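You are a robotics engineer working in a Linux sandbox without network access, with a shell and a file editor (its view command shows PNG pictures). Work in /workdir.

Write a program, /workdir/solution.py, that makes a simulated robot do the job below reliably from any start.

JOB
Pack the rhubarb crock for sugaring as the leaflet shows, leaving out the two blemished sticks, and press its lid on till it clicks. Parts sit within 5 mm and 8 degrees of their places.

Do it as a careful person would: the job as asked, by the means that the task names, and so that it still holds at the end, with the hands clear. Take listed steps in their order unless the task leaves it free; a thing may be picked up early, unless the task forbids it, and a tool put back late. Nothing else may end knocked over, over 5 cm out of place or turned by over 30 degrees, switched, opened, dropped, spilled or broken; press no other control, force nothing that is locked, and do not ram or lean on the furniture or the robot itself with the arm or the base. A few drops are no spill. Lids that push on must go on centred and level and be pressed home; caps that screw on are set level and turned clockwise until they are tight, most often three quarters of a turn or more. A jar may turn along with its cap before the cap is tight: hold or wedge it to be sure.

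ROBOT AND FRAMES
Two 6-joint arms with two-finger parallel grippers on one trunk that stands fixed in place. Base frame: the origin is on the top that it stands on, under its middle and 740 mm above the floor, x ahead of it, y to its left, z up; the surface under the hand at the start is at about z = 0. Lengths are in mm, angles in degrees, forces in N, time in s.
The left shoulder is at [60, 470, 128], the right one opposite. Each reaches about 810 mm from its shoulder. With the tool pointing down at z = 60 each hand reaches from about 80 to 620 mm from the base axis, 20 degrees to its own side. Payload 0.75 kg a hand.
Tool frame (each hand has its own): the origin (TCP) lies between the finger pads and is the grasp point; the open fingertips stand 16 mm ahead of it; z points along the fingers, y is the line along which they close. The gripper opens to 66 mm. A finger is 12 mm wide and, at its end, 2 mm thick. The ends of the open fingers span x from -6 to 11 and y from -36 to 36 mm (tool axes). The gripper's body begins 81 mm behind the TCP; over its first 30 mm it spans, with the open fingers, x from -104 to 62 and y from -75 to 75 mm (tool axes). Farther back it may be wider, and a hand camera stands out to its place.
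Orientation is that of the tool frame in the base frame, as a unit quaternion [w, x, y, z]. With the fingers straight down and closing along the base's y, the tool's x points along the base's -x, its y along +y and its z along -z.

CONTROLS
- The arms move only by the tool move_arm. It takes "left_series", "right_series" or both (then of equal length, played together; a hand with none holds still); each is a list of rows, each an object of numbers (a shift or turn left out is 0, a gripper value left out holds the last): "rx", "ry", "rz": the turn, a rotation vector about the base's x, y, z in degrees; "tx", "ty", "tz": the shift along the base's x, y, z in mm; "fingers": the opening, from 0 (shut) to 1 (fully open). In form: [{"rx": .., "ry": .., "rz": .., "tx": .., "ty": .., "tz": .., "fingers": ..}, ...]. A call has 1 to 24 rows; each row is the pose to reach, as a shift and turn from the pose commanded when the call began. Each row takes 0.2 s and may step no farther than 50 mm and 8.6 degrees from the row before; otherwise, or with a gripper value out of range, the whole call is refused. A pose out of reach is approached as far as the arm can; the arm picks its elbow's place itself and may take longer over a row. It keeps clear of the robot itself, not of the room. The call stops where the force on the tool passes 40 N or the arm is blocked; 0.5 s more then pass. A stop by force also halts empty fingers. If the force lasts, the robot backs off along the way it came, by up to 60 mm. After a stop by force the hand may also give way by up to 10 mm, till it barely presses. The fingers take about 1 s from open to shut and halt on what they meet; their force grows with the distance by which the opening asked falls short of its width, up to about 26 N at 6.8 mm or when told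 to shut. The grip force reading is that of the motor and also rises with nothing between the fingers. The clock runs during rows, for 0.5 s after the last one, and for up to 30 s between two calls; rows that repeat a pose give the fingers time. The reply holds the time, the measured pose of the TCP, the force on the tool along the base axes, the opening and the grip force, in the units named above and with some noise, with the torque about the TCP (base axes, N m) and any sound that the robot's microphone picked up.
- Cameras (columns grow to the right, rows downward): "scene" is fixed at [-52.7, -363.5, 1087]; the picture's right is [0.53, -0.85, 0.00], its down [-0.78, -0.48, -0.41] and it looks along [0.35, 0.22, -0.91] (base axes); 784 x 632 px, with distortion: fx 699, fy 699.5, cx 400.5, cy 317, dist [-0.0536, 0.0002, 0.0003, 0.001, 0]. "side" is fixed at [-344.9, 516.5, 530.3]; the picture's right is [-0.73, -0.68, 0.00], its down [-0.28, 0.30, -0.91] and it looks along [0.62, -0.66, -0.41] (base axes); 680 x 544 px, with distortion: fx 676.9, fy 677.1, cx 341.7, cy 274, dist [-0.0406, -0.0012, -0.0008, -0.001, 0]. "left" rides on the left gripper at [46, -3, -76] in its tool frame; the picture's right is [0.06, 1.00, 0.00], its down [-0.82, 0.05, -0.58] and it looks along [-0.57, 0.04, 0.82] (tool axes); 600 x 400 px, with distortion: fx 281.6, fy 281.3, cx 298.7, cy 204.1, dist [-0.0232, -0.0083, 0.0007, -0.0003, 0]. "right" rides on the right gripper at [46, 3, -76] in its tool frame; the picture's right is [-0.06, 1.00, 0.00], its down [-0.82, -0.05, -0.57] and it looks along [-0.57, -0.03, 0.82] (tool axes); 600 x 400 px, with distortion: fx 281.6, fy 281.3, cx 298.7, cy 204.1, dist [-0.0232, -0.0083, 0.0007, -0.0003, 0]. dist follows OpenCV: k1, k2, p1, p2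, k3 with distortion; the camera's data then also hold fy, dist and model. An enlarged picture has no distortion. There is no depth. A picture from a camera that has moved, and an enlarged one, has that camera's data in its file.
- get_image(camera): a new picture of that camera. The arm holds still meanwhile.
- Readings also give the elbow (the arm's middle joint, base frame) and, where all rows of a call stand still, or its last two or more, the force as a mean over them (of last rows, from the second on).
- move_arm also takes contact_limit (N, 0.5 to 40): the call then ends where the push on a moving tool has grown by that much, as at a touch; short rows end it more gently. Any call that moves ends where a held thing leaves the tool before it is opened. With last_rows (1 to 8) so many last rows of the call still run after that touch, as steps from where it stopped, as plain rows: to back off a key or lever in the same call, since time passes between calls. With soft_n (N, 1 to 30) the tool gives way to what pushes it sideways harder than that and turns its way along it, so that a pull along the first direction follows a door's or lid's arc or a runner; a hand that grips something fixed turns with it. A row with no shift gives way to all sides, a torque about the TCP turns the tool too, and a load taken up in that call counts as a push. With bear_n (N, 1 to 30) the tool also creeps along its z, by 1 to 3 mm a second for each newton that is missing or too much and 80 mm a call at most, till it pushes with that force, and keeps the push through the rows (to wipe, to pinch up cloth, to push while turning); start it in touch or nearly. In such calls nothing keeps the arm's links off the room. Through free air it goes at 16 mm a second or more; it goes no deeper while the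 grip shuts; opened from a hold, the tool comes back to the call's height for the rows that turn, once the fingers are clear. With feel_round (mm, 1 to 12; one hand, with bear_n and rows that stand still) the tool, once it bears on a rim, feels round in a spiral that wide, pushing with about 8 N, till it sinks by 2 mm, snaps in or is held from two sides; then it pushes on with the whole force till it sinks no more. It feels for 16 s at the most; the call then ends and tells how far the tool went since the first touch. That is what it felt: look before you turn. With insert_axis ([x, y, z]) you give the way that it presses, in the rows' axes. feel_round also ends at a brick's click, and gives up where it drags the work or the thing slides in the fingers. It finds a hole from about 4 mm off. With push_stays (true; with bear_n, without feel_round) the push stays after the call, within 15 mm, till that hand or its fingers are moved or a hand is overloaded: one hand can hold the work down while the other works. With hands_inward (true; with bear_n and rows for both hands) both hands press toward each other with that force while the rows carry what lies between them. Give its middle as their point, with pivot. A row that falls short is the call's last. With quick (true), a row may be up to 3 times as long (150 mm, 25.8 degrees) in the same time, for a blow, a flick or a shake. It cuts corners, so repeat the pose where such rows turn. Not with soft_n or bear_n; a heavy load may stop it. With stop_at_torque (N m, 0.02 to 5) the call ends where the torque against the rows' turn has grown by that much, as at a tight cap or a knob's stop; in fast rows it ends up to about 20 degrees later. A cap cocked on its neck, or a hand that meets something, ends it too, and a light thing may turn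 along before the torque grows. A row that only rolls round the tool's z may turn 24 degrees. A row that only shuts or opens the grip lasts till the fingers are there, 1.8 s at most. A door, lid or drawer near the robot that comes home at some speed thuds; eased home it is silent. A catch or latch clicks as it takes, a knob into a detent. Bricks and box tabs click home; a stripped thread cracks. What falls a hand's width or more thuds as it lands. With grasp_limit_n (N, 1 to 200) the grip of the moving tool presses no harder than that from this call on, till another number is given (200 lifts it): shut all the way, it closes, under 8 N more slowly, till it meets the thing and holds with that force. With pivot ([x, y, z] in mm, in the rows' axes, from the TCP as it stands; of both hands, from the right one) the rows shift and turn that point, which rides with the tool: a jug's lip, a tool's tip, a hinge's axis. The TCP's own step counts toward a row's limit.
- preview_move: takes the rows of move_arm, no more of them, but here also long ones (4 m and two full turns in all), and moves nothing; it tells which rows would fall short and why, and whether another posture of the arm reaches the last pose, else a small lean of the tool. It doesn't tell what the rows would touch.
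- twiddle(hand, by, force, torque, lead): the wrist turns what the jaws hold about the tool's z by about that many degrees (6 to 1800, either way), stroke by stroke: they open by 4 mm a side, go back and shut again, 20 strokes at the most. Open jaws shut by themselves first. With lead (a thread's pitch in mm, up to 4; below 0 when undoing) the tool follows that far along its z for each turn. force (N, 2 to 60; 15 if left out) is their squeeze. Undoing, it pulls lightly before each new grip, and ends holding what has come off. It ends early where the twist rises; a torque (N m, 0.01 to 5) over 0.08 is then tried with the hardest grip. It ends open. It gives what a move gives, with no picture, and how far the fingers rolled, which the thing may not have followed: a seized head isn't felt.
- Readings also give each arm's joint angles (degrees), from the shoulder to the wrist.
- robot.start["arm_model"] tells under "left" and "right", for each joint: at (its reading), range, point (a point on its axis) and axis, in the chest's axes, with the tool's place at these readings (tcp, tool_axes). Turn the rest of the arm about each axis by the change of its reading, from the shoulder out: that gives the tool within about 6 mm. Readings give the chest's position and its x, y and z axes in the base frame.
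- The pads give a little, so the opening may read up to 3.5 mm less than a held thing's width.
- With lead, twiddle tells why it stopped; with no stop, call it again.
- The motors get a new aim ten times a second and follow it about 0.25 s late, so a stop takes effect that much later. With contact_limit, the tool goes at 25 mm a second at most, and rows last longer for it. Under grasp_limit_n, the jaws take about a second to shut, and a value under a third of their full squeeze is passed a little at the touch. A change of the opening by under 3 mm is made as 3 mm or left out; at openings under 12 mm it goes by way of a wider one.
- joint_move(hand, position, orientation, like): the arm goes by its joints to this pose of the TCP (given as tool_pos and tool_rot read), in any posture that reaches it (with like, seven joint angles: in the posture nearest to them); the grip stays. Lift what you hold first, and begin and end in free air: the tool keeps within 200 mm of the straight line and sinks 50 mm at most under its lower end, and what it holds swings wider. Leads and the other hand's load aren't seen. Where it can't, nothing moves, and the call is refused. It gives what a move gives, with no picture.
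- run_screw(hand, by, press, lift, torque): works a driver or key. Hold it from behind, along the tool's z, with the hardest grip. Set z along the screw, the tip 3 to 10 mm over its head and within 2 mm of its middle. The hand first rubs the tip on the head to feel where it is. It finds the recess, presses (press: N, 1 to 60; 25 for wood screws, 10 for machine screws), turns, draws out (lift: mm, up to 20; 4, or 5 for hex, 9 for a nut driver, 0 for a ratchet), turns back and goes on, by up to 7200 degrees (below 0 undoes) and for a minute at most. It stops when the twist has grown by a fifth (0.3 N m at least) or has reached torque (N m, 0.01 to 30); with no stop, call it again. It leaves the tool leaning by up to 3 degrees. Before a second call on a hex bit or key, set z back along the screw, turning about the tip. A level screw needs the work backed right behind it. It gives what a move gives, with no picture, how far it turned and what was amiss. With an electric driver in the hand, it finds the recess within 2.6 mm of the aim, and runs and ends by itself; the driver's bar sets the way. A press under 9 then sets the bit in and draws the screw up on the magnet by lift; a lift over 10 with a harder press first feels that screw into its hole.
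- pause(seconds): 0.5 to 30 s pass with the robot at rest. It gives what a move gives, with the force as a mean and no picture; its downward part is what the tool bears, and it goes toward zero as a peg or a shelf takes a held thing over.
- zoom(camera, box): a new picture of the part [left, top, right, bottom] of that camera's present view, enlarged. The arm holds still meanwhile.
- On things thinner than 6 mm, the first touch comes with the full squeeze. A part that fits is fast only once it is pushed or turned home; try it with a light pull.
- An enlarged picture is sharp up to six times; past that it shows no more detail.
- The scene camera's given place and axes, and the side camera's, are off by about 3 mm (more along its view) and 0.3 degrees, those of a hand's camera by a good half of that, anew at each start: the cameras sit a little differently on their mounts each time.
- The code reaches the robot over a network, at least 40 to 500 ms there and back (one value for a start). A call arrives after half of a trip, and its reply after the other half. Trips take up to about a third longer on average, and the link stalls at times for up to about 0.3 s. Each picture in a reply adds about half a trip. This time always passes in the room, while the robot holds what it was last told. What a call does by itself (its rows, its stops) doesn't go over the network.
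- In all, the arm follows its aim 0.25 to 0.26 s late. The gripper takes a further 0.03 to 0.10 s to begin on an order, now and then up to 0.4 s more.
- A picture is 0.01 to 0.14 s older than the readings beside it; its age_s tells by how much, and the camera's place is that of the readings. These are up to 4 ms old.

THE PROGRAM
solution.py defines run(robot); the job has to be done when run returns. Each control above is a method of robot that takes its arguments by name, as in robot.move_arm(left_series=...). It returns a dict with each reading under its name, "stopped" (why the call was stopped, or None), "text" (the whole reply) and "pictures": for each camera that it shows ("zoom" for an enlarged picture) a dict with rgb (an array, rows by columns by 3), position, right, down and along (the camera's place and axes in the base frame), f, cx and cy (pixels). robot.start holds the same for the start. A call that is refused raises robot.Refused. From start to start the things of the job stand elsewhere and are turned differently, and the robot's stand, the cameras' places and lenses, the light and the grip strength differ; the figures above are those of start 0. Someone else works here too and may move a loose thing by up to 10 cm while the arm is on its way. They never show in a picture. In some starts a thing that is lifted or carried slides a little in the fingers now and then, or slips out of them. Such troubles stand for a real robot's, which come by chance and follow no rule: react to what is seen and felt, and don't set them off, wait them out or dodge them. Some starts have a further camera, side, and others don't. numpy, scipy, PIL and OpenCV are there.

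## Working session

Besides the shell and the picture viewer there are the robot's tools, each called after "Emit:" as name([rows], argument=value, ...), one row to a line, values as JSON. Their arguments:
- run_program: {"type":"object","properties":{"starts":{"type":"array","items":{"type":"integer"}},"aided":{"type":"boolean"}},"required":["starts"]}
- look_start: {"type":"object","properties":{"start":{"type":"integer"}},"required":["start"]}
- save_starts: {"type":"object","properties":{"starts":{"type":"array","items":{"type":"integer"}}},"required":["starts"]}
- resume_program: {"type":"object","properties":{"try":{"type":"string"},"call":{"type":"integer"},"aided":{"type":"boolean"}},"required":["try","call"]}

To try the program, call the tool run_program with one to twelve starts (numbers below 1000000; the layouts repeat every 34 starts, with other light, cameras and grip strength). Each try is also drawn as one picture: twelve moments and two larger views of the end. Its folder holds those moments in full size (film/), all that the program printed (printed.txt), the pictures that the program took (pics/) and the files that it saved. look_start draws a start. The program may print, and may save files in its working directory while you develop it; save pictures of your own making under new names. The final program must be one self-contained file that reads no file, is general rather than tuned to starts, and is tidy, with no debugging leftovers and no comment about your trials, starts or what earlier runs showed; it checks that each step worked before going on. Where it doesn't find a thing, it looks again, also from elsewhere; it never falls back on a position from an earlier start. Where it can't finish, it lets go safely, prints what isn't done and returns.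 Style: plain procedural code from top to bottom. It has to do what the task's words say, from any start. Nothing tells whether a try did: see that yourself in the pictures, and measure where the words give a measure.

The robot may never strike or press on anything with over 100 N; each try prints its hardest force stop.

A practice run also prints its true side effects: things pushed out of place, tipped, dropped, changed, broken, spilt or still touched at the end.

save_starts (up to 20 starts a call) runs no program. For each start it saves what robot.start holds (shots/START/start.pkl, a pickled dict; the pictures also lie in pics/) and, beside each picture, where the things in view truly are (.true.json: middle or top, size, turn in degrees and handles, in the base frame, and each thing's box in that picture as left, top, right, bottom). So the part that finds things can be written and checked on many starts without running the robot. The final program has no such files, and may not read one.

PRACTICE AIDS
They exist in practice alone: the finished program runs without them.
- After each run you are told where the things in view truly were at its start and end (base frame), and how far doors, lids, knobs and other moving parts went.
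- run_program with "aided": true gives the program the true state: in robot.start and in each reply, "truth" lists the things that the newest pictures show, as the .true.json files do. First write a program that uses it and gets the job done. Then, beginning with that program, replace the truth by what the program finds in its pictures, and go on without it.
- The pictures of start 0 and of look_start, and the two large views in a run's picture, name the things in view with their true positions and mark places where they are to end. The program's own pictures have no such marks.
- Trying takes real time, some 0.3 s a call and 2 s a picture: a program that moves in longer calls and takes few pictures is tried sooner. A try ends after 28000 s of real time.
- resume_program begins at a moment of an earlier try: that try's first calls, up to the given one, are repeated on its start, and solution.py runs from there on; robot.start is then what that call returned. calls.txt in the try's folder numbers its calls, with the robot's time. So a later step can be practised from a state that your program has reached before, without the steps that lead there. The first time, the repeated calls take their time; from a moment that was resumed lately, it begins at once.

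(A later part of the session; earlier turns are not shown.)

```bash
cd /workdir && cat src/55_body.py src/60_plan.py src/70_find.py
```

```text
# ---------------------------------------------------------------- room for the hand

FINGER_X = 2.3
# Up a finger from its tip: height, half width, and the inner and outer face's setback.
FINGER_PROFILE = np.array([(0, 6, 0, 2), (30, 18, 2, 15), (45, 24, 3.5, 21), (60, 31, 4.5, 25), (76, 34, 5, 27)])
# The rail, its bracket, the camera and the wrist as boxes in tool axes.
HAND_BOXES = [((-45, -78, -120), (45, 78, -80)), ((-110, -25, -140), (-40, 25, -80)),
              ((35, -15, -95), (64, 15, -65)), ((-45, -40, -230), (45, 40, -120))]
# The tool in a grip's frame, which lies between the fingertips with z up and the camera behind.
HAND = shift(FINGER_X, 0, TIP) @ DOWN


def finger_corners(side, opening):
    return np.array([(FINGER_X + end * half, side * (opening / 2 + back), TIP - height)
                     for height, half, *backs in FINGER_PROFILE for back in backs for end in (-1, 1)])


def box_points(low, high, spacing):
    axes = [np.linspace(a, b, int((b - a) / spacing) + 2) for a, b in zip(low, high)]
    points = np.stack(np.meshgrid(*axes), -1).reshape(-1, 3)
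    return points[((points == low) | (points == high)).any(1)]


@lru_cache
def hand_points(opening):
    """Points all over the hand, in tool axes."""
    points = [box_points(low, high, 22) for low, high in HAND_BOXES]
    for height in np.r_[0:20:4, 20:77:8]:
        half, *backs = (np.interp(height, FINGER_PROFILE[:, 0], FINGER_PROFILE[:, k]) for k in (1, 2, 3))
        points += [[(FINGER_X + across * half, side * (opening / 2 + back), TIP - height)]
                   for across in (-1, -0.5, 0, 0.5, 1) for back in backs for side in (-1, 1)]
    return np.vstack(points)


def part_points(kind):
    """Points all over a part's main body, in its own frame."""
    length, breadth, _, height = PRISMS[kind][0]
    return box_points((-length / 2, -breadth / 2, -height * (kind == 'stick')), (length / 2, breadth / 2, height), 12)


def distance_to(part, points):
    """Each point's distance from the part; below zero inside it."""
    def outside(excess):
        return np.linalg.norm(np.maximum(excess, 0), axis=1) + np.minimum(excess.max(1), 0)

    local = carry(inverse(part.pose), points)
    return np.min([outside(np.c_[outside(np.abs(local[:, :2]) - (length / 2 - radius, breadth / 2 - radius)) - radius,
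                                 local[:, 2] - height])
                   for length, breadth, radius, height in PRISMS[part.kind]], 0)


def clearance(points, *ignored):
    """The least distance from the points to the known things, up to 60 mm."""
    least = 60.0
    for part in W.parts:
        reach = max(np.hypot(*prism[:2]) / 2 + prism[3] for prism in PRISMS[part.kind]) + 60
        near = points[np.linalg.norm(points - part.pose[:3, 3], axis=1) < reach]
        if len(near) and not any(part is other for other in ignored):
            least = min(least, distance_to(part, near).min())
    return least


def room_at(arm, pose, opening=FULL_OPENING):
    """The clearance of the hand and its load; far below zero where the arm cannot get there."""
    if joint_room(arm, pose) < 0:
        return -100.0
    points = hand_points(round(opening))
    if arm.load:
        points = np.vstack([points, carry(arm.load.held, part_points(arm.load.kind))])
    points = carry(pose, points)
    return min(clearance(points, arm.load), points[:, 2].min())


def new_part(kind, pose):
    part = SimpleNamespace(kind=kind, pose=pose, held=None, home=pose, roll=0.0, misses=0)
    W.parts.append(part)
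    return part


def parts_of(kind):
    return [part for part in W.parts if part.kind == kind]


def the(kind):
    return parts_of(kind)[0]


def forget(part):
    W.parts = [other for other in W.parts if other is not part]


def resting(x, y, yaw):
    """The pose of a stick that lies at that place on the table, the board or the board's edge."""
    flat, along = upright(x, y, 0, yaw), np.linspace(-0.5, 0.5, 49) * STICK_LENGTH
    floor = np.zeros(len(along))
    for board in parts_of('board'):
        floor[distance_to(board, carry(flat, np.outer(along, (1, 0, 0)))) < 0] = BOARD_THICK
    slopes = np.linspace(-0.16, 0.16, 65)
    heights = (floor - slopes[:, None] * along).max(1)
    best = (heights + 0.1 * np.abs(slopes)).argmin()
    return shift(z=heights[best] + STICK_HEIGHT / 2) @ flat @ turn(y=-np.degrees(slopes[best]))


# ---------------------------------------------------------------- planning

TRAVEL_HEIGHT = 175.0
# A stick for the crock is held this far from its middle, where the hand fits between
# the stem and the wall, with the fingertips this far below its axis.
END_GRIP, GRIP_DEPTH = 31.7, 5.5
# To turn a stick over, the hand leans by this much as it takes it and as it lays it down.
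TURN_PITCH = 30.0
# For each kind of part: the height of the fingertips on it, the width that they close on,
# and how far behind and above the grip the hand looks at it.
GRIPS = {'stick': (-GRIP_DEPTH, STICK_WIDTH, END_GRIP, 70), 'grid': (45, 2 * STEM_RADIUS, 35, 65),
         'weight': (7, 2 * HUB_RADIUS, 35, 85), 'lid': (46, 2 * KNOB_RADIUS, 50, 75)}


def drawn_in(arm, pose, radius=1e3):
    """The pose at travel height, as near to the shoulder as that needs."""
    p = polar(arm, pose)
    p[1:3] = min(p[1], radius), max(p[2], TRAVEL_HEIGHT)
    while p[1] > 300 and joint_room(arm, from_polar(arm, p)) < 8:
        p[1] -= 10
    return from_polar(arm, p)


def travel(arm, goal, opening=None):
    """Goes through free air to the goal by the shortest of a few routes that is clear."""
    start, span = tool_pose(arm), max(width(arm), opening or 0)
    wanted = min(30, room_at(arm, start, span), room_at(arm, goal, span)) - 3
    raised, inner = ([drawn_in(arm, pose, radius) for pose in (start, goal)] for radius in (1e3, 300))
    best = None
    for stops in ([], raised[:1], raised[1:], raised, [raised[0], inner[0], raised[1]],
                  [raised[0], inner[1], raised[1]], [raised[0], *inner, raised[1]]):
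        route = [pose for a, b in zip([start] + stops, stops + [goal]) for pose in arc(arm, a, b)]
        room = min(room_at(arm, pose, span) for pose in route)
        if best is None or room > best[0]:
            best = room, route
        if room >= wanted:
            break
    stopped = follow(arm, best[1], opening)
    if stopped or apart(tool_pose(arm), goal) > 15:
        raise Trouble(f'the {arm.name} arm was stopped on its way ({stopped})')


def park(arm, bearing=20.0):
    """Swings the arm outward, clear of the work."""
    goal = from_polar(arm, [bearing * np.sign(arm.shoulder[1]), 260, 300, 0, 0, 0])
    if apart(tool_pose(arm), goal) > 20:
        travel(arm, goal, FULL_OPENING)


def make_way(arm):
    """Parks the other arm, unless it stands well aside."""
    other = W.left if arm is W.right else W.right
    if abs(tool_pose(other)[1, 3]) < 530:
        park(other)


def viewpoint(arm, target, heading, height):
    """A pose that shows the target from that far above, leaning as reach demands; or None."""
    outward = polar(arm, shift(*target) @ DOWN)[0]
    for lean in (0, 8, -8, 16, -16, 24, 32, 40):
        pose = (upright(*target, outward) @ turn(y=-lean) @ turn(z=heading - outward)
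                @ shift(46 - 0.33 * height, 0, height - 76) @ DOWN)
        if joint_room(arm, pose) > 6 and room_at(arm, pose) > 20:
            return pose
    return None


def look_pose(part, grip):
    """Where the hand looks at a part before it goes down to the grip."""
    behind, above = GRIPS[part.kind][2:]
    return part.pose @ grip @ shift(-behind - grip[0, 3] * np.sign(grip[0, 0]), 0, above) @ HAND


def purpose_of(stick):
    """What the right hand takes a stick for: the crock, or to turn it flat side down."""
    return 'crock' if abs(stick.roll) < 45 else 'turn'


def grip_choices(kind, purpose):
    """Grips in the part's frame with their openings, each with a price, the cheapest first."""
    height, size = GRIPS[kind][:2]
    if kind != 'stick':
        choices = [(abs(wrap(yaw - 45, 90)) / 10 + abs(pitch) / 2, yaw, 0, pitch, 0, size + 20)
                   for yaw in range(0, 360, 15) for pitch in (0, -8, 8, -16, 16)]
    elif purpose:
        choices = [((38 - opening) / 4, yaw, -END_GRIP, 0 if purpose == 'crock' else -TURN_PITCH, 0, opening)
                   for yaw in (0, 180) for opening in (38, 31)]
    else:
        choices = [(abs(along + 12) / 20 + abs(pitch) / 10 + abs(roll) / 4 + (38 - opening) / 4, yaw, along, pitch, roll, opening)
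                   for yaw in (0, 180) for along in (-42, -32, -16, 0, 16, 32, 42) for opening in (38, 31, 27)
                   for pitch in (-32, -24, -16, -8, 0, 8, 16, 24, 32) for roll in (-21, -14, -7, 0, 7, 14, 21)]
    return [(price, turn(z=yaw) @ shift(along, 0, height + (abs(pitch) + abs(roll)) / 12 * (kind == 'stick'))
             @ turn(x=roll) @ turn(y=pitch), opening)
            for price, yaw, along, pitch, roll, opening in sorted(choices)]


def best_grip(arm, part, purpose=None):
    """The grip with the best balance of room, reach and uprightness, or None."""
    best = None
    for price, grip, opening in grip_choices(part.kind, purpose):
        if best and price >= best.price:
            break
        pose, above = part.pose @ grip @ HAND, look_pose(part, grip)
        reach = min(joint_room(arm, pose), joint_room(arm, above))
        if reach < 3:
            continue
        points = carry(pose, hand_points(opening))
        room = min([clearance(points, part, *parts_of('board')), room_at(arm, above) - 8, points[:, 2].min() + 3]
                   + [distance_to(board, points).min() + 2.5 for board in parts_of('board')])
        price += 1.5 * max(0, 6 - room) + 0.15 * max(0, 20 - reach) + abs(polar(arm, pose)[5]) / 200
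        if room > (3 if purpose == 'crock' else -2) and (not best or price < best.price):
            best = SimpleNamespace(arm=arm, pose=grip, opening=opening, price=price, room=room, purpose=purpose)
    return best


def on_level(points):
    """Whether the points lie all over the board or all beside it."""
    edge = distance_to(the('board'), points * (1, 1, 0) - (0, 0, 20))
    return (edge < -3).all() or (edge > 6).all()


def spots(arm, stride):
    """Poses on the bench in the right arm's reach, the handiest first."""
    poses = [upright(x, y, 0, yaw) for x, y, yaw in product(range(110, 460, stride), range(-420, 130, stride), range(0, 360, 30))]
    return sorted(poses, key=lambda pose: apart(pose, shift(250, -20)) + abs(polar(arm, pose @ DOWN)[5]) / 3)


def free_spot(arm, stick):
    """A level place where the arm can lay its stick and the right hand can take it on."""
    others = [stick, the('board')]
    for margin, flat in product((16, 8), spots(arm, 15)):
        points = carry(flat, part_points('stick'))
        if not on_level(points) or clearance(points, *others) < margin:
            continue
        spot = SimpleNamespace(kind='stick', pose=resting(*flat[:2, 3], yaw_of(flat)))
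        tool = spot.pose @ inverse(stick.held)
        if min(joint_room(arm, tool), joint_room(arm, shift(z=60) @ tool)) < 8:
            continue
        if clearance(carry(tool, hand_points(38)), *others) < margin / 2:
            continue
        grip = best_grip(W.right, spot, purpose_of(stick))
        if grip and grip.price < 48 / margin:
            return spot.pose
    raise Trouble('there is no free place to lay a stick')




def plan_turn(arm, stick):
    """A free place to stand the held stick on its far end, and the hand's path over its top to
    a grip from the stick's round side. Returns the path and the stick's pose."""
    height = -GRIP_DEPTH + TURN_PITCH / 12
    grips = [shift(-END_GRIP, 0, height) @ turn(y=-TURN_PITCH) @ turn(z=yaw) for yaw in (180, 0)]
    for flat, grip in product(spots(arm, 30), grips):
        foot = carry(flat, outline(40, 40, 10, 0))
        if not on_level(foot) or clearance(foot, stick, the('board')) < 15:
            continue
        floor = BOARD_THICK * (distance_to(the('board'), foot)[0] < 0)
        standing = shift(z=floor + STICK_LENGTH / 2) @ flat @ turn(y=90)
        turned = standing @ turn(x=stick.roll)
        first, last = standing @ inverse(stick.held), turned @ grip @ HAND
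        overs = [shift(*carry(standing, (-END_GRIP, 0, 0))) @ turn(z=yaw_of(tool @ turn(z=90)) - 90) @ HAND for tool in (first, last)]
        if min(joint_room(arm, shift(z=z) @ pose) for pose in [first, last] + overs for z in (0, 60)) < 10:
            continue
        path = [first] + line(first, overs[0]) + line(*overs) + line(overs[1], last)
        points = np.vstack([carry(pose, hand_points(50)) for pose in path])
        if min(joint_room(arm, pose) for pose in path) > 10 and min(clearance(points, stick), points[:, 2].min()) > 12:
            return path, turned
    raise Trouble('there is no free place to turn a stick over')
# ---------------------------------------------------------------- finding things

# The bench in plan, as a picture whose columns run along x and whose rows run along y.
PLAN_STEP, PLAN_SIZE = 2.0, (360, 720)
PLAN = shift(-40, -740) @ np.diag([PLAN_STEP, PLAN_STEP, 1, 1])
# For each kind of part: the height at which its outline is sought, how wide a band inside the
# outline has its colour, how far outside that colour has ended, and the least match that counts.
SOUGHT = {'board': (8, 10, 1, 0.5), 'weight': (3, 8, 1, 0.65), 'grid': (5, 8, 1, 0.65), 'lid': (8, 5, 1, 0.5),
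          'crock': (45, 7, 8, 0.42), 'stick': (12, 11, 1, 0.55)}


def plan_of(view, mask, z):
    """A mask as seen from straight above, for things at the level z; one half where nothing is seen."""
    warp = view.lens @ (inverse(view.pose) @ shift(z=z) @ PLAN)[:3, [0, 1, 3]]
    columns, rows = np.meshgrid(*map(np.arange, PLAN_SIZE))
    ahead = warp[2, 0] * columns + warp[2, 1] * rows + warp[2, 2] > 1
    plan = cv2.warpPerspective((mask - 0.5) * view.clear, warp, PLAN_SIZE, flags=cv2.INTER_LINEAR | cv2.WARP_INVERSE_MAP)
    return (plan * ahead + 0.5).astype(np.float32)


def search(view, kind):
    """The places, the likeliest first, where a part's outline matches a patch of its colour."""
    (length, breadth), (z, band, fringe, least) = PRISMS[kind][0][:2], SOUGHT[kind]
    plan = plan_of(view, colour(view, kind), z)
    half = int((np.hypot(length, breadth) / 2 + 10) / PLAN_STEP)
    cells = np.dstack(np.meshgrid(*[np.arange(-half, half + 1) * PLAN_STEP] * 2))
    yaws, scores = np.arange(0, 90 if length == breadth else 180, 3), []
    for yaw in yaws:
        beyond = (np.abs(cells @ turn(z=yaw)[:2, :2]) - (length / 2, breadth / 2)).max(2)
        inner, outer = (beyond < 0) & (beyond > -band), (beyond > fringe) & (beyond < fringe + 6)
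        scores.append(cv2.filter2D(plan, -1, inner / inner.sum() - outer / outer.sum()))
    score, best, places = np.max(scores, 0), np.argmax(scores, 0), []
    while score.max() > least:
        row, column = np.unravel_index(score.argmax(), score.shape)
        pose = upright(*carry(PLAN, (column, row, 0)), yaws[best[row, column]])
        red, blue = shade_of(view, shift(z=z) @ pose)
        places.append(SimpleNamespace(kind=kind, pose=pose, view=view, match=score.max(), red=red, blue=blue))
        taken = carry(np.linalg.inv(PLAN) @ pose, outline(1.5 * length, 1.5 * breadth, 1, 0))
        cv2.fillConvexPoly(score, taken[:, :2].round().astype(np.int32), 0)
    return places


def shade_of(view, pose):
    """The median colour measures along a part's middle line."""
    pixels = project(view, carry(pose, box_points((-40, -4, 2), (40, 4, 3), 3)))[None]
    return np.median(sample(view.red, pixels)), np.median(sample(view.blue, pixels))


def is_sound(red, blue):
    """Sound sticks are crimson, blemished ones brown."""
    return red > 0.4 and blue > -0.22 * red


def find_leaflets(view):
    """The poses of the leaflets, which lean back from a foot that faces the robot."""
    paper = (plan_of(view, colour(view, 'grid'), 0) > 0.75).astype(np.uint8)
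    _, labels, boxes, _ = cv2.connectedComponentsWithStats(cv2.morphologyEx(paper, cv2.MORPH_OPEN, np.ones((2, 2), np.uint8)))
    for label in np.flatnonzero((boxes[:, 0] * PLAN_STEP > 380) & (boxes[:, 3] * PLAN_STEP > 150)):
        rows = np.flatnonzero((labels == label).any(1))
        x, y, _ = carry(PLAN, np.c_[(labels[rows] == label).argmax(1), rows, 0 * rows]).T
        slope, offset = siegelslopes(x, y)
        foot = y[np.abs(x - offset - slope * y) < 5]
        if abs(slope) < 0.5 and np.ptp(foot) > 100:
            half = PRISMS['leaflet'][0][1] / 2 - 5
            middle = max(foot.min() + half, foot.max() - half, key=abs)
            yield upright(offset + slope * middle, middle, 0, -np.degrees(np.arctan(slope))) @ turn(y=30) @ shift(10)


def overviews():
    """Pictures of the bench: with both arms swung aside, and then from other stands."""
    for arm in (W.left, W.right):
        park(arm, 75)
    yield look()
    for arm, bearing in ((W.right, -25), (W.left, -25), (W.right, -70), (W.left, -70), (W.right, 15)):
        park(arm, bearing)
        yield look()
        yield look(arm)
        park(arm, 75)


def adopt(kind, places):
    """Makes the known parts of a kind agree with the places where such parts were seen."""
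    known, period = parts_of(kind), 90 if PRISMS[kind][0][0] == PRISMS[kind][0][1] else 180
    for place in places:
        pose = resting(*place.pose[:2, 3], yaw_of(place.pose)) if place.kind == 'stick' else place.pose
        fit = fit_part([place.view], place.kind, pose, LEVEL, 8)
        pose = fit.pose if fit.share > 0.45 else pose
        same = [part for part in known
                if apart(part.pose, pose) < 9 and abs(wrap(yaw_of(part.pose) - yaw_of(pose), period)) < 8]
        if same:
            known = [part for part in known if part is not same[0]]
        else:
            new_part(kind, aligned(pose, known[0].pose) if kind == 'crock' and known else pose)
    for part in known:
        forget(part)


def sort_out(places):
    """Tells which of the places are the parts that lie on the bench. Returns the kinds that lack one."""
    def among(kind, *others):
        return [place for place in places if place.kind == kind
                and all(distance_to(part, place.pose[None, :3, 3]) > 0 for other in others for part in parts_of(other))]

    for kind, others in (('board', ()), ('crock', ('board',)), ('weight', ('crock',)),
                         ('grid', ('crock', 'weight')), ('lid', ('crock', 'board'))):
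        seen = among(kind, *others)
        if kind == 'crock':
            seen = [place for place in seen if all(apart(place.pose, known.pose) < 150 for known in parts_of(kind))]
        if W.wanted[kind] and (seen or kind != 'crock'):
            adopt(kind, sorted(seen, key=lambda place: place.red - place.blue if kind == 'weight' else place.match)[-1:])
    sticks = among('stick', 'crock', 'weight')
    adopt('stick', [place for place in sticks if is_sound(place.red, place.blue)])
    adopt('blemished', [place for place in sticks if not is_sound(place.red, place.blue)])
    return [kind for kind, count in W.wanted.items() if len(parts_of(kind)) < count]


def survey():
    """Finds the things on the bench, and looks on from elsewhere while any is missing."""
    places = []
    for view in overviews():
        if not parts_of('leaflet') and not view.arm:
            for pose in find_leaflets(view):
                new_part('leaflet', pose)
        for leaflet in parts_of('leaflet'):
            hide(view, carry(leaflet.pose, part_points('leaflet')))
        places += [place for kind in SOUGHT for place in search(view, kind)
                   if not any(other.kind == kind and apart(other.pose, place.pose) < (35 if view.arm else 12)
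                              for other in places)]
        missing = sort_out(places)
        note('survey', missing)
        if not missing:
            return
    raise Trouble('not found on the bench: ' + ', '.join(missing))


def look_at(arm, part, margin=14):
    """An enlarged picture of a part."""
    corners = part_points(part.kind)
    pose = tool_pose(arm) @ part.held if part is arm.load else part.pose
    return look(arm, carry(pose, corners + margin * np.sign(corners) * (1, 1, 0.3)))


def locate(view, kind, pose, freedom):
    """Fits a part that may lie some way from where it is thought to be."""
    fit = fit_part([view], kind, pose, freedom, 10)
    near = [] if fit.share > 0.8 else [place for place in search(view, kind) if apart(place.pose, pose) < 130]
    guesses = [shift(z=pose[2, 3]) @ aligned(place.pose, pose, 180 if kind == 'board' else 90) for place in near[:1]]
    return max([fit] + [fit_part([view], kind, guess, freedom, 14) for guess in guesses], key=lambda fit: fit.share)


def sight(arm, part, stands, slack):
    """Fits the arm's errors to views of a part from several sides and heights. The part's known
    place may be off by the slack. False if the views do not agree."""
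    mark = SimpleNamespace(guess=part.pose, pose=part.pose, freedom=np.array([slack, slack, 0, 0, 0, 0.5 + slack / 20]))
    before, sightings = (arm.error, arm.sightings), []
    for heading, height in stands:
        pose = viewpoint(arm, part.pose[:3, 3], heading, height)
        if pose is None:
            continue
        travel(arm, pose, FULL_OPENING)
        fit = locate(look_at(arm, part, 25 if arm.sightings else 45), part.kind, mark.pose, np.array([50, 50, 10, 4, 4, 30]))
        note('sight', arm.name, part.kind, fit.share, gap(mark.pose, fit.pose))
        if fit.share > 0.45:
            sightings += fit.sightings
            sightings[-1].mark, sightings[-1].noise = mark, 0.15 if part.kind == 'grid' else 0.5
            arm.sightings = before[1] + sightings
            calibrate(arm)
            part.pose = mark.pose
    worst = max([np.median(np.abs(misfit(s, mark.pose))) for s in sightings] + [0])
    note('sighted', len(sightings), worst, gap(mark.guess, mark.pose), arm.error)
    if len(sightings) < len(stands) / 2 or worst > 1.0:
        arm.error, arm.sightings = before
        return False
    return True


def tune(arm):
    """Calibrates an arm. The right one's frame is the standard: the scene camera is set by it,
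    and the left arm by the scene camera."""
    kind, slack, stands = (('grid', 12.0, ((0, 245), (110, 225), (-110, 265), (-50, 205), (55, 180))) if arm is W.right else
                           ('board', 2.5, ((0, 335), (70, 315), (-70, 355), (20, 255))))
    for _ in range(3):
        part, before = the(kind), the(kind).pose
        bearing = polar(arm, before @ DOWN)[0]
        make_way(arm)
        if sight(arm, part, [(bearing + roll, height) for roll, height in stands], slack):
            break
        survey()
    else:
        raise Trouble(f'the {arm.name} arm could not be calibrated')
    if arm is W.right:
        W.scene_error = shift(*gap(before, part.pose)[:2])
        for other in W.parts:
            if other is not part and other.kind not in FIXTURES:
                other.pose = W.scene_error @ other.pose
```

```bash
cd /workdir && cat src/80_steps.py src/90_run.py tmp/dev.py
```

```text
# ---------------------------------------------------------------- taking and laying down

def refit(part, views, reach):
    """Updates the pose of a part that lies on the bench; False if it is not seen there."""
    if part.kind == 'stick':
        fit = fit_stick(views, part.pose, np.array([30, 30, 3, 25, 4, 20]), reach, (0, 180, 60, -60, 120, -120))
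        fit.share *= is_sound(*shade_of(views[0], fit.pose))
        part.roll = fit.roll
    else:
        fit = fit_part(views, part.kind, shift(z=-part.pose[2, 3]) @ part.pose, LEVEL + (0, 0, 1, 0, 0, 0), reach)
    note('refit', part.kind, fit.share, gap(part.pose, fit.pose), part.roll)
    if fit.share > 0.45:
        part.pose = fit.pose
    return fit.share > 0.45


def holds(arm, part):
    return -7 < width(arm) - GRIPS[part.kind][1] < 4


def check_load(arm):
    """Measures how the part lies in the hand."""
    part, tool = arm.load, tool_pose(arm)
    if not holds(arm, part):
        raise Trouble(f'the {part.kind} slipped out of the fingers')
    views = [look_at(arm, part)]
    if part.kind == 'stick':
        rolls = (0, 180) if width(arm) > 18 else (0, 180, 90, -90)
        fit = fit_stick(views, tool @ part.held, np.array([8, 1, 3, 8, 6, 2]), 8, rolls)
    else:
        fit = fit_part(views, part.kind, tool @ part.held, np.array([4, 4, 3, 3, 3, 6]), 8)
    note('load', part.kind, fit.share, gap(HAND @ part.held, HAND @ inverse(tool) @ fit.pose), getattr(fit, 'roll', 0), width(arm))
    if fit.share < 0.4:
        raise Trouble(f'the {part.kind} does not lie in the hand as it should')
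    part.held, part.roll = inverse(tool) @ fit.pose, fit.roll if part.kind == 'stick' else 0.0


def close_on(arm, part):
    """Shuts the fingers on a part, which they centre, and a stick also square to themselves."""
    set_fingers(arm, 0)
    if not holds(arm, part):
        raise Trouble(f'the fingers missed the {part.kind}')
    held = HAND @ inverse(tool_pose(arm)) @ part.pose
    if part.kind == 'stick':
        way = held[:3, 0] * np.sign(held[0, 0])
        held = shift(*held[:3, 3]) @ turn(y=-np.degrees(np.arctan2(way[2], way[0])))
    held[1, 3] = 0
    arm.load, part.held = part, inverse(HAND) @ held


def let_go(arm, opening):
    """Opens the fingers, and notes where the load stays."""
    if arm.load:
        arm.load.pose, arm.load = tool_pose(arm) @ arm.load.held, None
    set_fingers(arm, opening)


def rise(arm, height=70):
    """Draws the hand back the way that it points, and up."""
    pose = tool_pose(arm)
    way = np.array([0, 0, 1]) - pose[:3, 2]
    slide(arm, shift(*(height * way / np.linalg.norm(way))) @ pose, 15)


def take(part, grip):
    """Looks at a part, grips it and lifts it. False if it lies otherwise than the grip was planned for."""
    arm, planned = grip.arm, part.pose
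    if not arm.sightings:
        tune(arm)
        return False
    part.misses += 1
    make_way(arm)
    travel(arm, look_pose(part, grip.pose), FULL_OPENING)
    views = [look_at(arm, part, 30)]
    if not refit(part, views, 20):
        raise Trouble(f'the {part.kind} is not where it was')
    if apart(part.pose, planned) > 6 + grip.room / 2 or grip.purpose not in (None, purpose_of(part)):
        part.misses -= 1
        return False
    above = part.pose @ grip.pose @ shift(z=30) @ HAND
    slide(arm, above, opening=max(grip.opening, 38))
    settle(arm, above, 1.5, 2)
    if not refit(part, views + [look_at(arm, part)], 5):
        raise Trouble(f'the {part.kind} is not where it was')
    goal = part.pose @ grip.pose @ HAND
    slide(arm, goal @ shift(z=-18), 8, grip.opening)
    settle(arm, goal @ shift(z=-18), 1.5, 2)
    if slide(arm, goal, 6):
        raise Trouble(f'the hand met something beside the {part.kind}')
    settle(arm, goal, 1.0, 4)
    note('grip', gap(tool_pose(arm), goal))
    part.home = part.pose
    close_on(arm, part)
    rise(arm, 85)
    check_load(arm)
    part.misses -= 1
    return True


def put_down(arm, pose):
    """Lays the load on the bench and draws back."""
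    part, goal = arm.load, pose @ inverse(arm.load.held)
    travel(arm, shift(z=50) @ goal)
    slide(arm, shift(z=6) @ goal, 12)
    settle(arm, shift(z=1) @ goal, 1.0, 3)
    let_go(arm, width(arm) + 14)
    part.pose = pose
    rise(arm)


def turn_over(arm):
    """Stands the held stick on its end, and grips it anew so that it can be laid flat side down."""
    stick = arm.load
    path, turned = plan_turn(arm, stick)
    travel(arm, shift(z=45) @ path[0])
    settle(arm, shift(z=45) @ path[0], 1.5, 3)
    slide(arm, shift(z=5) @ path[0], 8)
    settle(arm, shift(z=-0.5) @ path[0], 1.0, 4)
    peek('standing')
    let_go(arm, 50)
    stick.pose, stick.roll = turned, 0.0
    if follow(arm, path[1:]):
        raise Trouble('the hand was stopped while it turned a stick over')
    settle(arm, path[-1], 1.2, 4)
    peek('regrip')
    close_on(arm, stick)
    slide(arm, shift(z=50) @ path[-1], 15)
    check_load(arm)


def free_hands():
    """After a mishap: lays down what a hand still holds, and lifts the hands clear."""
    for arm in (W.right, W.left):
        part = arm.load
        if part and holds(arm, part):
            slide(arm, drawn_in(arm, tool_pose(arm)) if tool_pose(arm)[2, 3] > 140 else shift(z=85) @ tool_pose(arm), 15)
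            put_down(arm, free_spot(arm, part) if part.kind == 'stick' else part.home)
        elif tool_pose(arm)[2, 3] < 130:
            arm.load = None
            set_fingers(arm, max(width(arm), min(width(arm) + 6, 40)))
            rise(arm, 80)
        arm.load = None


# ---------------------------------------------------------------- the crock

def crock_frame(layer=0):
    """The crock's frame, turned so that a layer's sticks lie along its x axis."""
    return the('crock').pose @ turn(z=90 * layer)


def floor_of(layer):
    """The height at which a layer lies; the weight is the third."""
    return CROCK_FLOOR + GRID_THICK + layer * STICK_HEIGHT


def face_crock():
    """Of the crock's four like poses, chooses the one that suits the right arm best."""
    def price(pose):
        hands = [pose @ turn(z=yaw) @ shift(-END_GRIP, side, z) @ HAND
                 for yaw in (0, 90) for side in (-20, 20) for z in (70, 130)]
        return max(abs(polar(W.right, hand)[5]) - 5 * min(room_at(W.right, hand, 30), 10) for hand in hands)

    the('crock').pose = min(map(crock_frame, range(4)), key=price)


def measure_crock():
    """Updates the crock's pose from where the right hand is. Returns the picture and how far the
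    crock was from its known place."""
    arm, crock = W.right, the('crock')
    view = look(arm, carry(crock.pose, slab(150, 150, 1, 30, CROCK_HEIGHT)))
    if arm.load:
        hide(view, carry(view.tool @ arm.load.held, part_points(arm.load.kind) * 1.04))
    fit = locate(view, 'crock', shift(z=-crock.pose[2, 3]) @ crock.pose, np.array([30, 30, 0.1 if arm.load else 1, 0, 0, 15]))
    note('crock', fit.share, gap(crock.pose, fit.pose)[[0, 1, 2, 5]], len(fit.sightings[0].points))
    if fit.share < 0.45:
        raise Trouble('the crock is not where it was')
    moved, crock.pose = apart(crock.pose, fit.pose), fit.pose
    return view, moved


def view_crock(layer=0):
    """Measures the crock from above, and returns the picture."""
    make_way(W.right)
    for _ in range(3):
        poses = [viewpoint(W.right, carry(crock_frame(), (0, 0, CROCK_HEIGHT)), yaw_of(crock_frame(layer + k)), 190)
                 for k in (0, 1, -1, 2)]
        travel(W.right, next(pose for pose in poses if pose is not None), FULL_OPENING)
        view, moved = measure_crock()
        if moved < 12:
            break
    report('top')
    return view


def fetch(kind):
    """Takes the grid, the weight or the lid with the right hand."""
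    for _ in range(4):
        grip = best_grip(W.right, the(kind))
        if not grip:
            raise Trouble(f'the {kind} is out of reach')
        if take(the(kind), grip):
            return
    raise Trouble(f'the {kind} could not be picked up')


def over_crock(z, place=(0, 0)):
    """The right hand's pose that holds its load level at that height and place in the crock."""
    arm = W.right
    poses = [crock_frame() @ shift(*place, z) @ turn(z=90 * k) @ inverse(arm.load.held) for k in range(4)]
    return min(poses, key=lambda pose: abs(wrap(yaw_of(pose @ DOWN) - yaw_of(crock_frame()) - 40))
               - 5 * min(joint_room(arm, shift(z=110 - z) @ pose), 15))


def lower(z, place=(0, 0), stride=6.0):
    """Lowers the right hand's load to that height in the crock, unless it meets something."""
    arm, goal = W.right, over_crock(z, place)
    stopped = slide(arm, goal, stride)
    note('lower', z, stopped, gap(tool_pose(arm), goal), W.reply['right_force'])
    if stopped or gap(goal, tool_pose(arm))[2] > 3 or not holds(arm, arm.load):
        raise Trouble(f'the {arm.load.kind} did not go down into its place')


def packed(part):
    """Lets go of the right hand's load in the crock."""
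    let_go(W.right, width(W.right) + (7 if part.kind == 'stick' else 20))
    forget(part)
    W.wanted[part.kind] -= 1


def hover(z, ahead=0.0):
    """Carries the load over the crock, and there checks the load and the crock's place."""
    arm = W.right
    travel(arm, over_crock(max(z, 100)))
    check_load(arm)
    slide(arm, over_crock(z) @ shift(-ahead))
    try:
        before = the('crock').pose
        measure_crock()
    except Trouble:
        note('crock not seen')
    the('crock').pose = before


def seat_grid():
    arm = W.right
    view_crock()
    fetch('grid')
    hover(CROCK_HEIGHT + 10)
    settle(arm, over_crock(CROCK_HEIGHT + 6))
    for z in (CROCK_HEIGHT - 3, CROCK_HEIGHT - 10, CROCK_FLOOR + 8):
        lower(z)
    settle(arm, over_crock(CROCK_FLOOR + 5), 0.6, 4)
    lower(CROCK_FLOOR)
    packed(arm.load)
    rise(arm, 80)


def check_grid():
    """Checks that the grid lies on the crock's floor, and refines the arm's errors on it there."""
    view = view_crock()
    fit = fit_part([view], 'grid', crock_frame() @ shift(z=CROCK_FLOOR), np.array([5, 5, 4, 3, 3, 5]), 6)
    note('grid in', fit.share, gap(crock_frame(), fit.pose))
    if fit.share < 0.45 or np.abs(gap(crock_frame() @ shift(z=CROCK_FLOOR), fit.pose)).max() > 5:
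        raise Trouble('the grid does not lie in its place')
    grid = SimpleNamespace(kind='grid', pose=upright(*fit.pose[:2, 3], CROCK_FLOOR, yaw_of(fit.pose)))
    sight(W.right, grid, [(yaw_of(crock_frame(layer)), 185) for layer in (0, 1)], 12.0)
    view_crock()


def stick_in_hand():
    """Gets a sound stick into the right hand, held by its end with its flat side down."""
    for _ in range(14):
        sticks = sorted(parts_of('stick'), key=lambda stick: (stick.misses, apart(stick.pose, crock_frame())))
        direct = ((stick, best_grip(W.right, stick, purpose_of(stick))) for stick in sticks if stick.misses == sticks[0].misses)
        relayed = ((stick, min(grips, key=lambda grip: grip.price)) for stick in sticks
                   for grips in [list(filter(None, (best_grip(arm, stick) for arm in (W.right, W.left))))] if grips)
        stick, grip = next(((stick, grip) for stick, grip in chain(direct, relayed) if grip), (None, None))
        if not grip:
            raise Trouble('no stick is in reach')
        note('stick', grip.arm.name, grip.purpose, ps(stick.pose), grip.price)
        if not take(stick, grip):
            continue
        held = HAND @ stick.held
        note('held', ps(held), stick.roll)
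        if grip.purpose == purpose_of(stick) == 'crock' and abs(held[0, 3] - END_GRIP) < 3 and tilt_of(held) < 7:
            return stick
        if grip.purpose == purpose_of(stick) == 'turn':
            turn_over(grip.arm)
        put_down(grip.arm, free_spot(grip.arm, stick))
    raise Trouble('no stick could be picked up')


def lay_stick(layer, side, tips):
    """Lets a stick into the crock, that far to the side and with the fingertips at that height."""
    arm = W.right
    stick = stick_in_hand()

    def hand(z):
        return crock_frame(layer) @ shift(-(HAND @ stick.held)[0, 3], side, z) @ HAND

    travel(arm, hand(110))
    slide(arm, hand(90))
    measure_crock()
    look_at(arm, stick)
    report('hover')
    slide(arm, hand(84))
    settle(arm, hand(82), 1.0, 4)
    if not holds(arm, stick) or slide(arm, hand(tips + 12), 10):
        raise Trouble('a stick did not go down into the crock')
    settle(arm, hand(tips + 12), 0.8, 3)
    settle(arm, hand(tips), 0.8, 4)
    note('release', gap(tool_pose(arm), hand(tips)), width(arm))
    packed(stick)
    slide(arm, hand(95), 12)
    view_crock(layer)


def spread_sticks(layer):
    """Pushes a layer's first two sticks out to the walls, with a finger on each side of the stem."""
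    arm, floor = W.right, floor_of(layer)

    def hand(side, z):
        return crock_frame(1 - layer) @ shift(side, 0, z) @ HAND

    travel(arm, hand(0, 100), 36)
    settle(arm, hand(0, 85), 1.0, 4)
    slide(arm, hand(0, floor + 7), 10)
    settle(arm, hand(0, floor + 7), 1.0, 3)
    for side in (1, -1):
        slide(arm, hand(side * 21, floor + 7), 4)
        settle(arm, hand(side * 24, floor + 7), 0.8, 4)
        note('pushed', gap(tool_pose(arm), hand(side * 24, floor + 7)))
    slide(arm, hand(0, floor + 14), 10)
    slide(arm, hand(0, 100))
    view_crock(layer)


def seat_weight():
    arm, top = W.right, floor_of(2)
    view = view_crock()
    stem = fit_part([view], 'stem', crock_frame() @ shift(z=CROCK_FLOOR), np.array([5, 5, 0, 0, 0, 0]), 6)
    place = (inverse(crock_frame()) @ stem.pose)[:2, 3]
    note('stem', stem.share, place)
    if stem.share < 0.45:
        raise Trouble('the stem is not to be seen')
    fetch('weight')
    hover(CROCK_FLOOR + STEM_TOP + 8)
    settle(arm, over_crock(CROCK_FLOOR + STEM_TOP + 4, place), 0.6)
    for z in (CROCK_FLOOR + STEM_TOP - 8, top + 8, top):
        lower(z, place, 4)
    packed(arm.load)
    rise(arm, 80)


def check_weight():
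    fit = fit_part([view_crock()], 'weight', crock_frame() @ shift(z=floor_of(2)), np.array([5, 5, 8, 5, 5, 8]), 8)
    miss = gap(crock_frame() @ shift(z=floor_of(2)), fit.pose)
    note('weight in', fit.share, miss)
    if fit.share < 0.45 or np.linalg.norm(miss[:3]) > 5 or np.linalg.norm(miss[3:]) > 8:
        raise Trouble('the weight does not lie in its place')


def close_lid():
    arm = W.right
    view_crock()
    fetch('lid')
    hover(CROCK_FLOOR + STEM_TOP + 8, 20)
    slide(arm, over_crock(CROCK_HEIGHT + 8), 10)
    settle(arm, over_crock(CROCK_HEIGHT + 5), 0.6)
    for z in range(52, 36, -2):
        stopped = slide(arm, over_crock(z), 3)
        note('lid', z, stopped, gap(tool_pose(arm), over_crock(48)), W.reply['right_force'], W.reply.get('heard'))
        if stopped or 'snap' in str(W.reply.get('heard')):
            break
    if 'snap' not in str(W.reply.get('heard')):
        raise Trouble('the lid did not click')
    packed(arm.load)
    rise(arm, 80)


# ---------------------------------------------------------------- the job

def begin(robot):
    W.robot, W.reply, W.parts, W.scene_error = robot, robot.start, [], np.eye(4)
    W.wanted = {'board': 1, 'crock': 1, 'grid': 1, 'stick': 8, 'weight': 1, 'lid': 1}
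    W.casts = {name: cast_of(picture) for name, picture in robot.start['pictures'].items()}
    W.right, W.left = new_arm('right'), new_arm('left')
    new_part('mast foot', np.eye(4))
    new_part('mast', shift(z=90) @ turn(y=-15))
    for arm in (W.right, W.left):
        new_part('arm foot', shift(*arm.shoulder[:2]))


def job():
    """The steps in their order, each with its name and arguments."""
    steps = [('finding the parts', survey), ('calibrating the arm', tune, W.right), ('facing the crock', face_crock),
             ('the grid', seat_grid), ('checking the grid', check_grid)]
    for layer in (0, 1):
        name, floor = f'layer {layer + 1}', floor_of(layer)
        steps += [(name, lay_stick, layer, side, max(floor + 7, 25)) for side in (-20.5, 20.5)]
        steps += [(name, spread_sticks, layer)]
        steps += [(name, lay_stick, layer, side, floor + 17.5) for side in (-17.8, 17.8)]
    return steps + [('the weight', seat_weight), ('checking the weight', check_weight), ('the lid', close_lid)]


def persist(step, *arguments):
    """Does a step; after a mishap it frees the hands, finds the parts anew and tries again."""
    for tries_left in range(5, -1, -1):
        try:
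            return step(*arguments)
        except (Trouble, W.robot.Refused) as trouble:
            note('TROUBLE', trouble)
            if not tries_left:
                raise
        free_hands()
        survey()


def run(robot):
    begin(robot)
    steps = job()
    try:
        while steps:
            note('STEP', steps[0][0], steps[0][2:] if steps[0][1] is not tune else '')
            persist(*steps[0][1:])
            steps.pop(0)
        print('The crock is packed and its lid has clicked.')
    except Exception as trouble:
        note_exception()
        print(f'Stopped: {trouble}. Not done:', ', '.join(dict.fromkeys(step[0] for step in steps)))
    try:
        free_hands()
        park(W.right)
    except (Trouble, robot.Refused) as trouble:
        print(f'The hands could not be parked: {trouble}')
# development helpers
import pickle, time, os
LOG=[]
def say(*a):
    with open('dev.txt','a') as f: print(*a,file=f)
np.set_printoptions(precision=2,suppress=True,linewidth=200)
class Spy:
    def __init__(s,r): s._r=r; s.start=r.start; s.Refused=r.Refused; s.n=0; s.truth={}
    def __getattr__(s,name):
        f=getattr(s._r,name)
        def g(**k):
            r=f(**k); s.n+=1
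            if r.get('truth'): s.truth=r['truth']
            LOG.append((s.n,name,k,{a:b for a,b in r.items() if a!='pictures'}))
            return r
        return g
_view_of=view_of
VIEWS=[]
def view_of(picture,name,arm=None):
    v=_view_of(picture,name,arm)
    q={k:x for k,x in picture.items() if k!='rgb'}
    q.update(name=name,crock=the('crock').pose.copy() if parts_of('crock') else None,scene_error=W.scene_error,jpg=cv2.imencode('.jpg',np.ascontiguousarray(picture['rgb'][...,::-1]),[1,98])[1],call=getattr(W.robot,'n',0),arm=arm.name if arm else None,reply={a:b for a,b in W.reply.items() if a not in('pictures','truth','text')})
    if arm: q.update(error=arm.error.copy(),mount=arm.mount,load=None if arm.load is None else dict(vars(arm.load)))
    import inspect
    q['where']=[f.function for f in inspect.stack()[1:5]]
    VIEWS.append(q); v.index=len(VIEWS)-1
    return v
def dump():
    pickle.dump(dict(log=LOG,settles=SET,views=VIEWS,start={a:b for a,b in W.robot.start.items() if a!='pictures'}),open('log.pkl','wb'))
_settle=settle
def settle(arm,goal,within=.7,tries=8):
    n=W.robot.n; ok=_settle(arm,goal,within,tries); SET.append((within,tries,W.robot.n-n,ok)); return ok
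SET=[]
def truth(n,src=None):
    return [upright(t['centre'][0],t['centre'][1],t['foot_top_z'][0],t['yaw']) for t in (src or W.robot.start['truth']) if t['name']==n]
def ps(T): return np.r_[T[:3,3],yaw_of(T),tilt_of(T)]

KIND={'glass crock':'crock','drain grid':'grid','crock weight':'weight','crock lid':'lid','rhubarb board':'board','sound rhubarb stick':'stick','blemished rhubarb stick':'blemished'}
def note(*a): say(W.robot.n,*[round(float(x),2) if isinstance(x,float) else np.round(x,1) if isinstance(x,np.ndarray) and len(x)<9 else x for x in a])
def note_exception():
    import traceback; say(traceback.format_exc())
def tpose(t): return upright(t['centre'][0],t['centre'][1],t['foot_top_z'][0],t['yaw'])
def peek(what):
    arm=W.right; c=tool_pose(arm)[:3,3]; name='side' if 'side' in W.robot.start['pictures'] else 'scene'
    first=W.robot.start['pictures'][name]; seen=carry(inverse(camera_pose(first)),c-(0,0,30)); px=seen[:2]/seen[2]*first['f']+(first['cx'],first['cy'])
    size=np.array(first['rgb'].shape[1::-1]); span=size/3.5; corner=np.clip(px-span/2,0,size-span)
    view_of(W.robot.zoom(camera=name,box=[int(v) for v in np.r_[corner,corner+span]])['pictures']['zoom'],name)
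    say(W.robot.n,'PEEK',what,[(t['centre'],t['yaw'],t['tilt']) for t in W.robot.truth if np.hypot(*(t['centre'][:2]-c[:2]))<50])
def report(what):
    c=[t for t in W.robot.truth if t['name']=='glass crock']
    if not c: return
    C=aligned(tpose(c[0]),the('crock').pose); out=[]
    for t in W.robot.truth:
        p=carry(inverse(C),t['centre'])
        if np.hypot(*p[:2])<60 and t is not c[0]: out.append('%s(%.0f %.0f %.0f y%.0f t%d)'%(KIND.get(t['name'],'?')[:2],*p,wrap(t['yaw']-yaw_of(C),90),t['tilt']))
    say(W.robot.n,'TRUE',what,gap(the('crock').pose,C)[[0,1,5]].round(1),' '.join(out))
_run=run
def run(robot):
    try: _run(Spy(robot))
    finally: dump()
```

```bash
cd /workdir && cat tmp/off.py tmp/sh.py tmp/lg.py tmp/ed.py tmp/t23.py tmp/t25.py; ls runs; nproc
```

```text
import pickle,glob,sys,numpy as np
sys.path.insert(0,'/workdir/tmp')
exec(''.join(open(f).read() for f in sorted(glob.glob('/workdir/src/*.py'))))
np.set_printoptions(precision=2,suppress=True,linewidth=200)
from mont import mont
W.scene_error=np.eye(4)
def note(*a): pass
def load_start(k):
    W.robot=SimpleNamespace(start=pickle.load(open(f'/workdir/shots/{k}/start.pkl','rb'))); W.reply=W.robot.start
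    W.casts={n:cast_of(p) for n,p in W.reply['pictures'].items()}
def ps(T): return np.r_[T[:3,3],yaw_of(T),tilt_of(T)]
def tpose(t): return upright(t['centre'][0],t['centre'][1],t['foot_top_z'][0],t['yaw'])
def load_run(d):
    D=pickle.load(open(d+'/log.pkl','rb')); st=D['start']
    import json
    import os
    st['pictures']={n:dict(json.load(open(f'{d}/pics/000_{n}.json')),rgb=cv2.imread(f'{d}/pics/000_{n}.png')[...,::-1]) for n in ('left','right','scene','side') if os.path.exists(f'{d}/pics/000_{n}.png')}
    W.casts={n:cast_of(p) for n,p in st['pictures'].items()}; D['idx']={q['call']:i for i,q in enumerate(D['views'])}
    W.robot=SimpleNamespace(start=st); W.reply=st
    D['arms']={n:new_arm(n) for n in ('left','right')}
    return D
def get_view(D,i,error=None):
    q=D['views'][i]; W.scene_error=q.get('scene_error',np.eye(4)); W.reply=q['reply']; arm=D['arms'].get(q['arm'])
    if arm:
        arm.error=q['error'] if error is None else error; arm.mount=q['mount']; arm.load=SimpleNamespace(**q['load']) if q['load'] else None
    return view_of(dict(q,rgb=cv2.imdecode(q['jpg'],1)[...,::-1]),q.get('name',q['arm'] or 'scene'),arm)
def bgr(v): return np.ascontiguousarray(v.rgb[...,::-1].astype(np.uint8))
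def draw(im,v,P,col=(0,255,255),closed=True):
    cv2.polylines(im,[np.round(project(v,P)*16).astype(np.int32)],closed,col,1,cv2.LINE_AA,4)
# sh.py run cols scale calls...   montage of the pictures taken at those calls (or a range a:b, or a function name)
from off import *
D=pickle.load(open('/workdir/runs/'+sys.argv[1]+'/log.pkl','rb'))
ims=[]
for a in sys.argv[4:]:
    for q in D['views']:
        if (a.isdigit() and q['call']==int(a)) or (':' in a and int(a.split(':')[0])<=q['call']<=int(a.split(':')[1])) or a in q['where']:
            im=cv2.imdecode(q['jpg'],1); im=cv2.resize(im,(600,int(600*im.shape[0]/im.shape[1]))); cv2.putText(im,str(q['call']),(5,22),0,0.8,(0,255,255),2); ims.append(im)
cv2.imwrite('/workdir/tmp/a.png',mont(ims,int(sys.argv[2]),float(sys.argv[3])))
import pickle,sys,numpy as np
D=pickle.load(open('/workdir/runs/'+sys.argv[1]+'/log.pkl','rb'))
for n,name,k,r in D['log']:
    if int(sys.argv[2])<=n<=int(sys.argv[3]):
        if name!='move_arm': print(n,name); continue
        a='left' if 'left_series' in k else 'right'; rows=k[a+'_series']
        print(n,r['time_s'],a[0],len(rows),[round(v,2 if c=='fingers' else 1) for c,v in rows[-1].items()],{c:v for c,v in k.items() if 'series' not in c} or '','pos',r[a+'_tool_pos'],'w',r[a+'_width'],r[a+'_grasp_force'],'F',r[a+'_force'],r['stopped'] or '',r.get('sound') or '')
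        if len(sys.argv)>4: print(r['text'])
def sub(f,a,b,n=1):
    s=open(f).read(); assert a in s,(f,a); open(f,'w').write(s.replace(a,b) if n==0 else s.replace(a,b,n))
def between(f,a,b,new):
    s=open(f).read(); i=s.index(a); j=s.index(b,i) if b else len(s); open(f,'w').write(s[:i]+new+s[j:])
H,G,A,M,P,B,L,F,S,R=['/workdir/src/'+n+'.py' for n in '10_head 20_geom 30_arm 40_motion 50_pics 55_body 60_plan 70_find 80_steps 90_run'.split()]
from off import *
import off
def truth_at(D,call):
    for n,name,k,r in D['log']:
        if n==call: return r.get('truth',[])
R={'look':[],'near':[],'load':[]}; C=[]; HV=[]
for d in sorted(glob.glob('/workdir/runs/'+sys.argv[1]+'*')):
    D=load_run(d); V=D['views']; W.parts=[]
    for i,q in enumerate(V):
        w=q['where']; T=[t for t in truth_at(D,q['call']) or [] if t['name'].startswith('sound')]
        if not T or q['arm'] is None: continue
        if w[2]=='check_load' and q['load']['kind']=='stick':
            v=get_view(D,i); g=v.tool@v.arm.load.held; what='load'; h=HAND@v.arm.load.held
            t=min(T,key=lambda t:np.linalg.norm(t['centre']-g[:3,3]))
            if w[3]=='turn_over': continue
            f=fit_stick([v],g,0,np.array([8,1,3,8,4,2]),8)
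            eye=carry(inverse(g),v.pose[:3,3]); ang=np.degrees(np.arctan2(abs(eye[0])-48.5,eye[2]))
            cs=[fit_part([v],'cut',g@turn(x=r),np.array([8,1.5,0,6,0,0]),8) for r in (0,180,90,-90)]
            last=(inverse(v.tool)@cs[0].pose,inverse(v.tool)@f.pose)
            if ang>12: C.append((int(d[-3:]),q['call'],ang,t['tilt'],*[c.share for c in cs],gap(HAND@last[1],HAND@last[0])[0],width(v.arm)))
        elif w[2]=='lay_stick' and w[1]=='look_at':
            v=get_view(D,i); c=fit_part([v],'cut',v.tool@last[0],np.array([8,1.5,0,6,0,0]),8); HV.append((int(d[-3:]),q['call'],c.share,*gap(HAND@last[0],HAND@inverse(v.tool)@c.pose)[:2])); continue
        elif w[2]=='take':
            v=get_view(D,i); what='look' if V[i-1]['where'][2]!='take' or v.tool[2,3]>75 else 'near'
            ray=v.pose[:3,:3]@np.linalg.inv(v.lens)@(300,200,1); hit=v.pose[:3,3]+ray*(12-v.pose[2,3])/ray[2]
            t=min(T,key=lambda t:np.linalg.norm(t['centre']-hit))
            if np.linalg.norm(t['centre']-hit)>35 or t['centre'][2]>19 or t['centre'][2]>9.5 and t['centre'][2]<16: continue
            g=upright(*t['centre'],t['yaw'])
            f=fit_stick([v],g,0,np.array([30,30,3,15,4,20]),20)
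        else: continue
        R[what].append((t['tilt'],f.share,f.pose[2,3]-t['centre'][2],tilt_of(f.pose)))
for k,r in R.items():
    r=np.array(r); print(k,len(r),'share',np.percentile(r[:,1],[1,5,50]),'dz',np.percentile(r[:,2],[5,50,95]),'tilt',np.percentile(r[:,3],[50,95]),'flipped',r[r[:,0]>90].mean(0))
C=np.array(C); HV=np.array(HV); up=C[:,3]<60
print(len(C),'upright margin',np.percentile(C[up,4]-C[up,5:8].max(1),[0,1,5,50]),'share0',np.percentile(C[up,4],[0,5,50]),'cut-sil',np.percentile(C[up,8],[5,50,95]))
print(C[~up][:12]); print(C[up][np.argsort(C[up,4]-C[up,5:8].max(1))[:4]])
print('hover',np.percentile(HV[:,2],[0,5,50]),np.percentile(HV[:,3],[0,5,50,95,100])); print(HV[np.argsort(-np.abs(HV[:,3]))[:4]])
from off import *
ims=[]
for d,c in (('147',328),('164',318),('147',565),('159',621),('141',602),('143',356),('137',518),('142',655)):
    D=load_run('/workdir/runs/012_start'+d); v=get_view(D,D['idx'][c])
    g=lambda a,lo,hi: cv2.applyColorMap(np.clip((a-lo)/(hi-lo)*255,0,255).astype(np.uint8),cv2.COLORMAP_JET)
    im=cv2.convertScaleAbs(bgr(v),alpha=1.6); cv2.putText(im,d+' %d'%c,(205,15),0,.5,(0,255,255))
    ims.append(np.hstack([im[:,200:400],g(v.red,-.2,1.6)[:,200:400]]))
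cv2.imwrite('a.png',mont(ims,4,1.1))
003_start2
004_start2
005_start38
005_start4
006_start2
007_start2
008_start2
009_start2
010_start2
011_start102
011_start103
011_start104
011_start105
011_start106
011_start107
011_start108
011_start109
011_start110
011_start111
011_start112
011_start113
012_start136
012_start137
012_start138
012_start139
012_start141
012_start142
012_start143
012_start147
012_start149
012_start155
012_start159
012_start164
2
```

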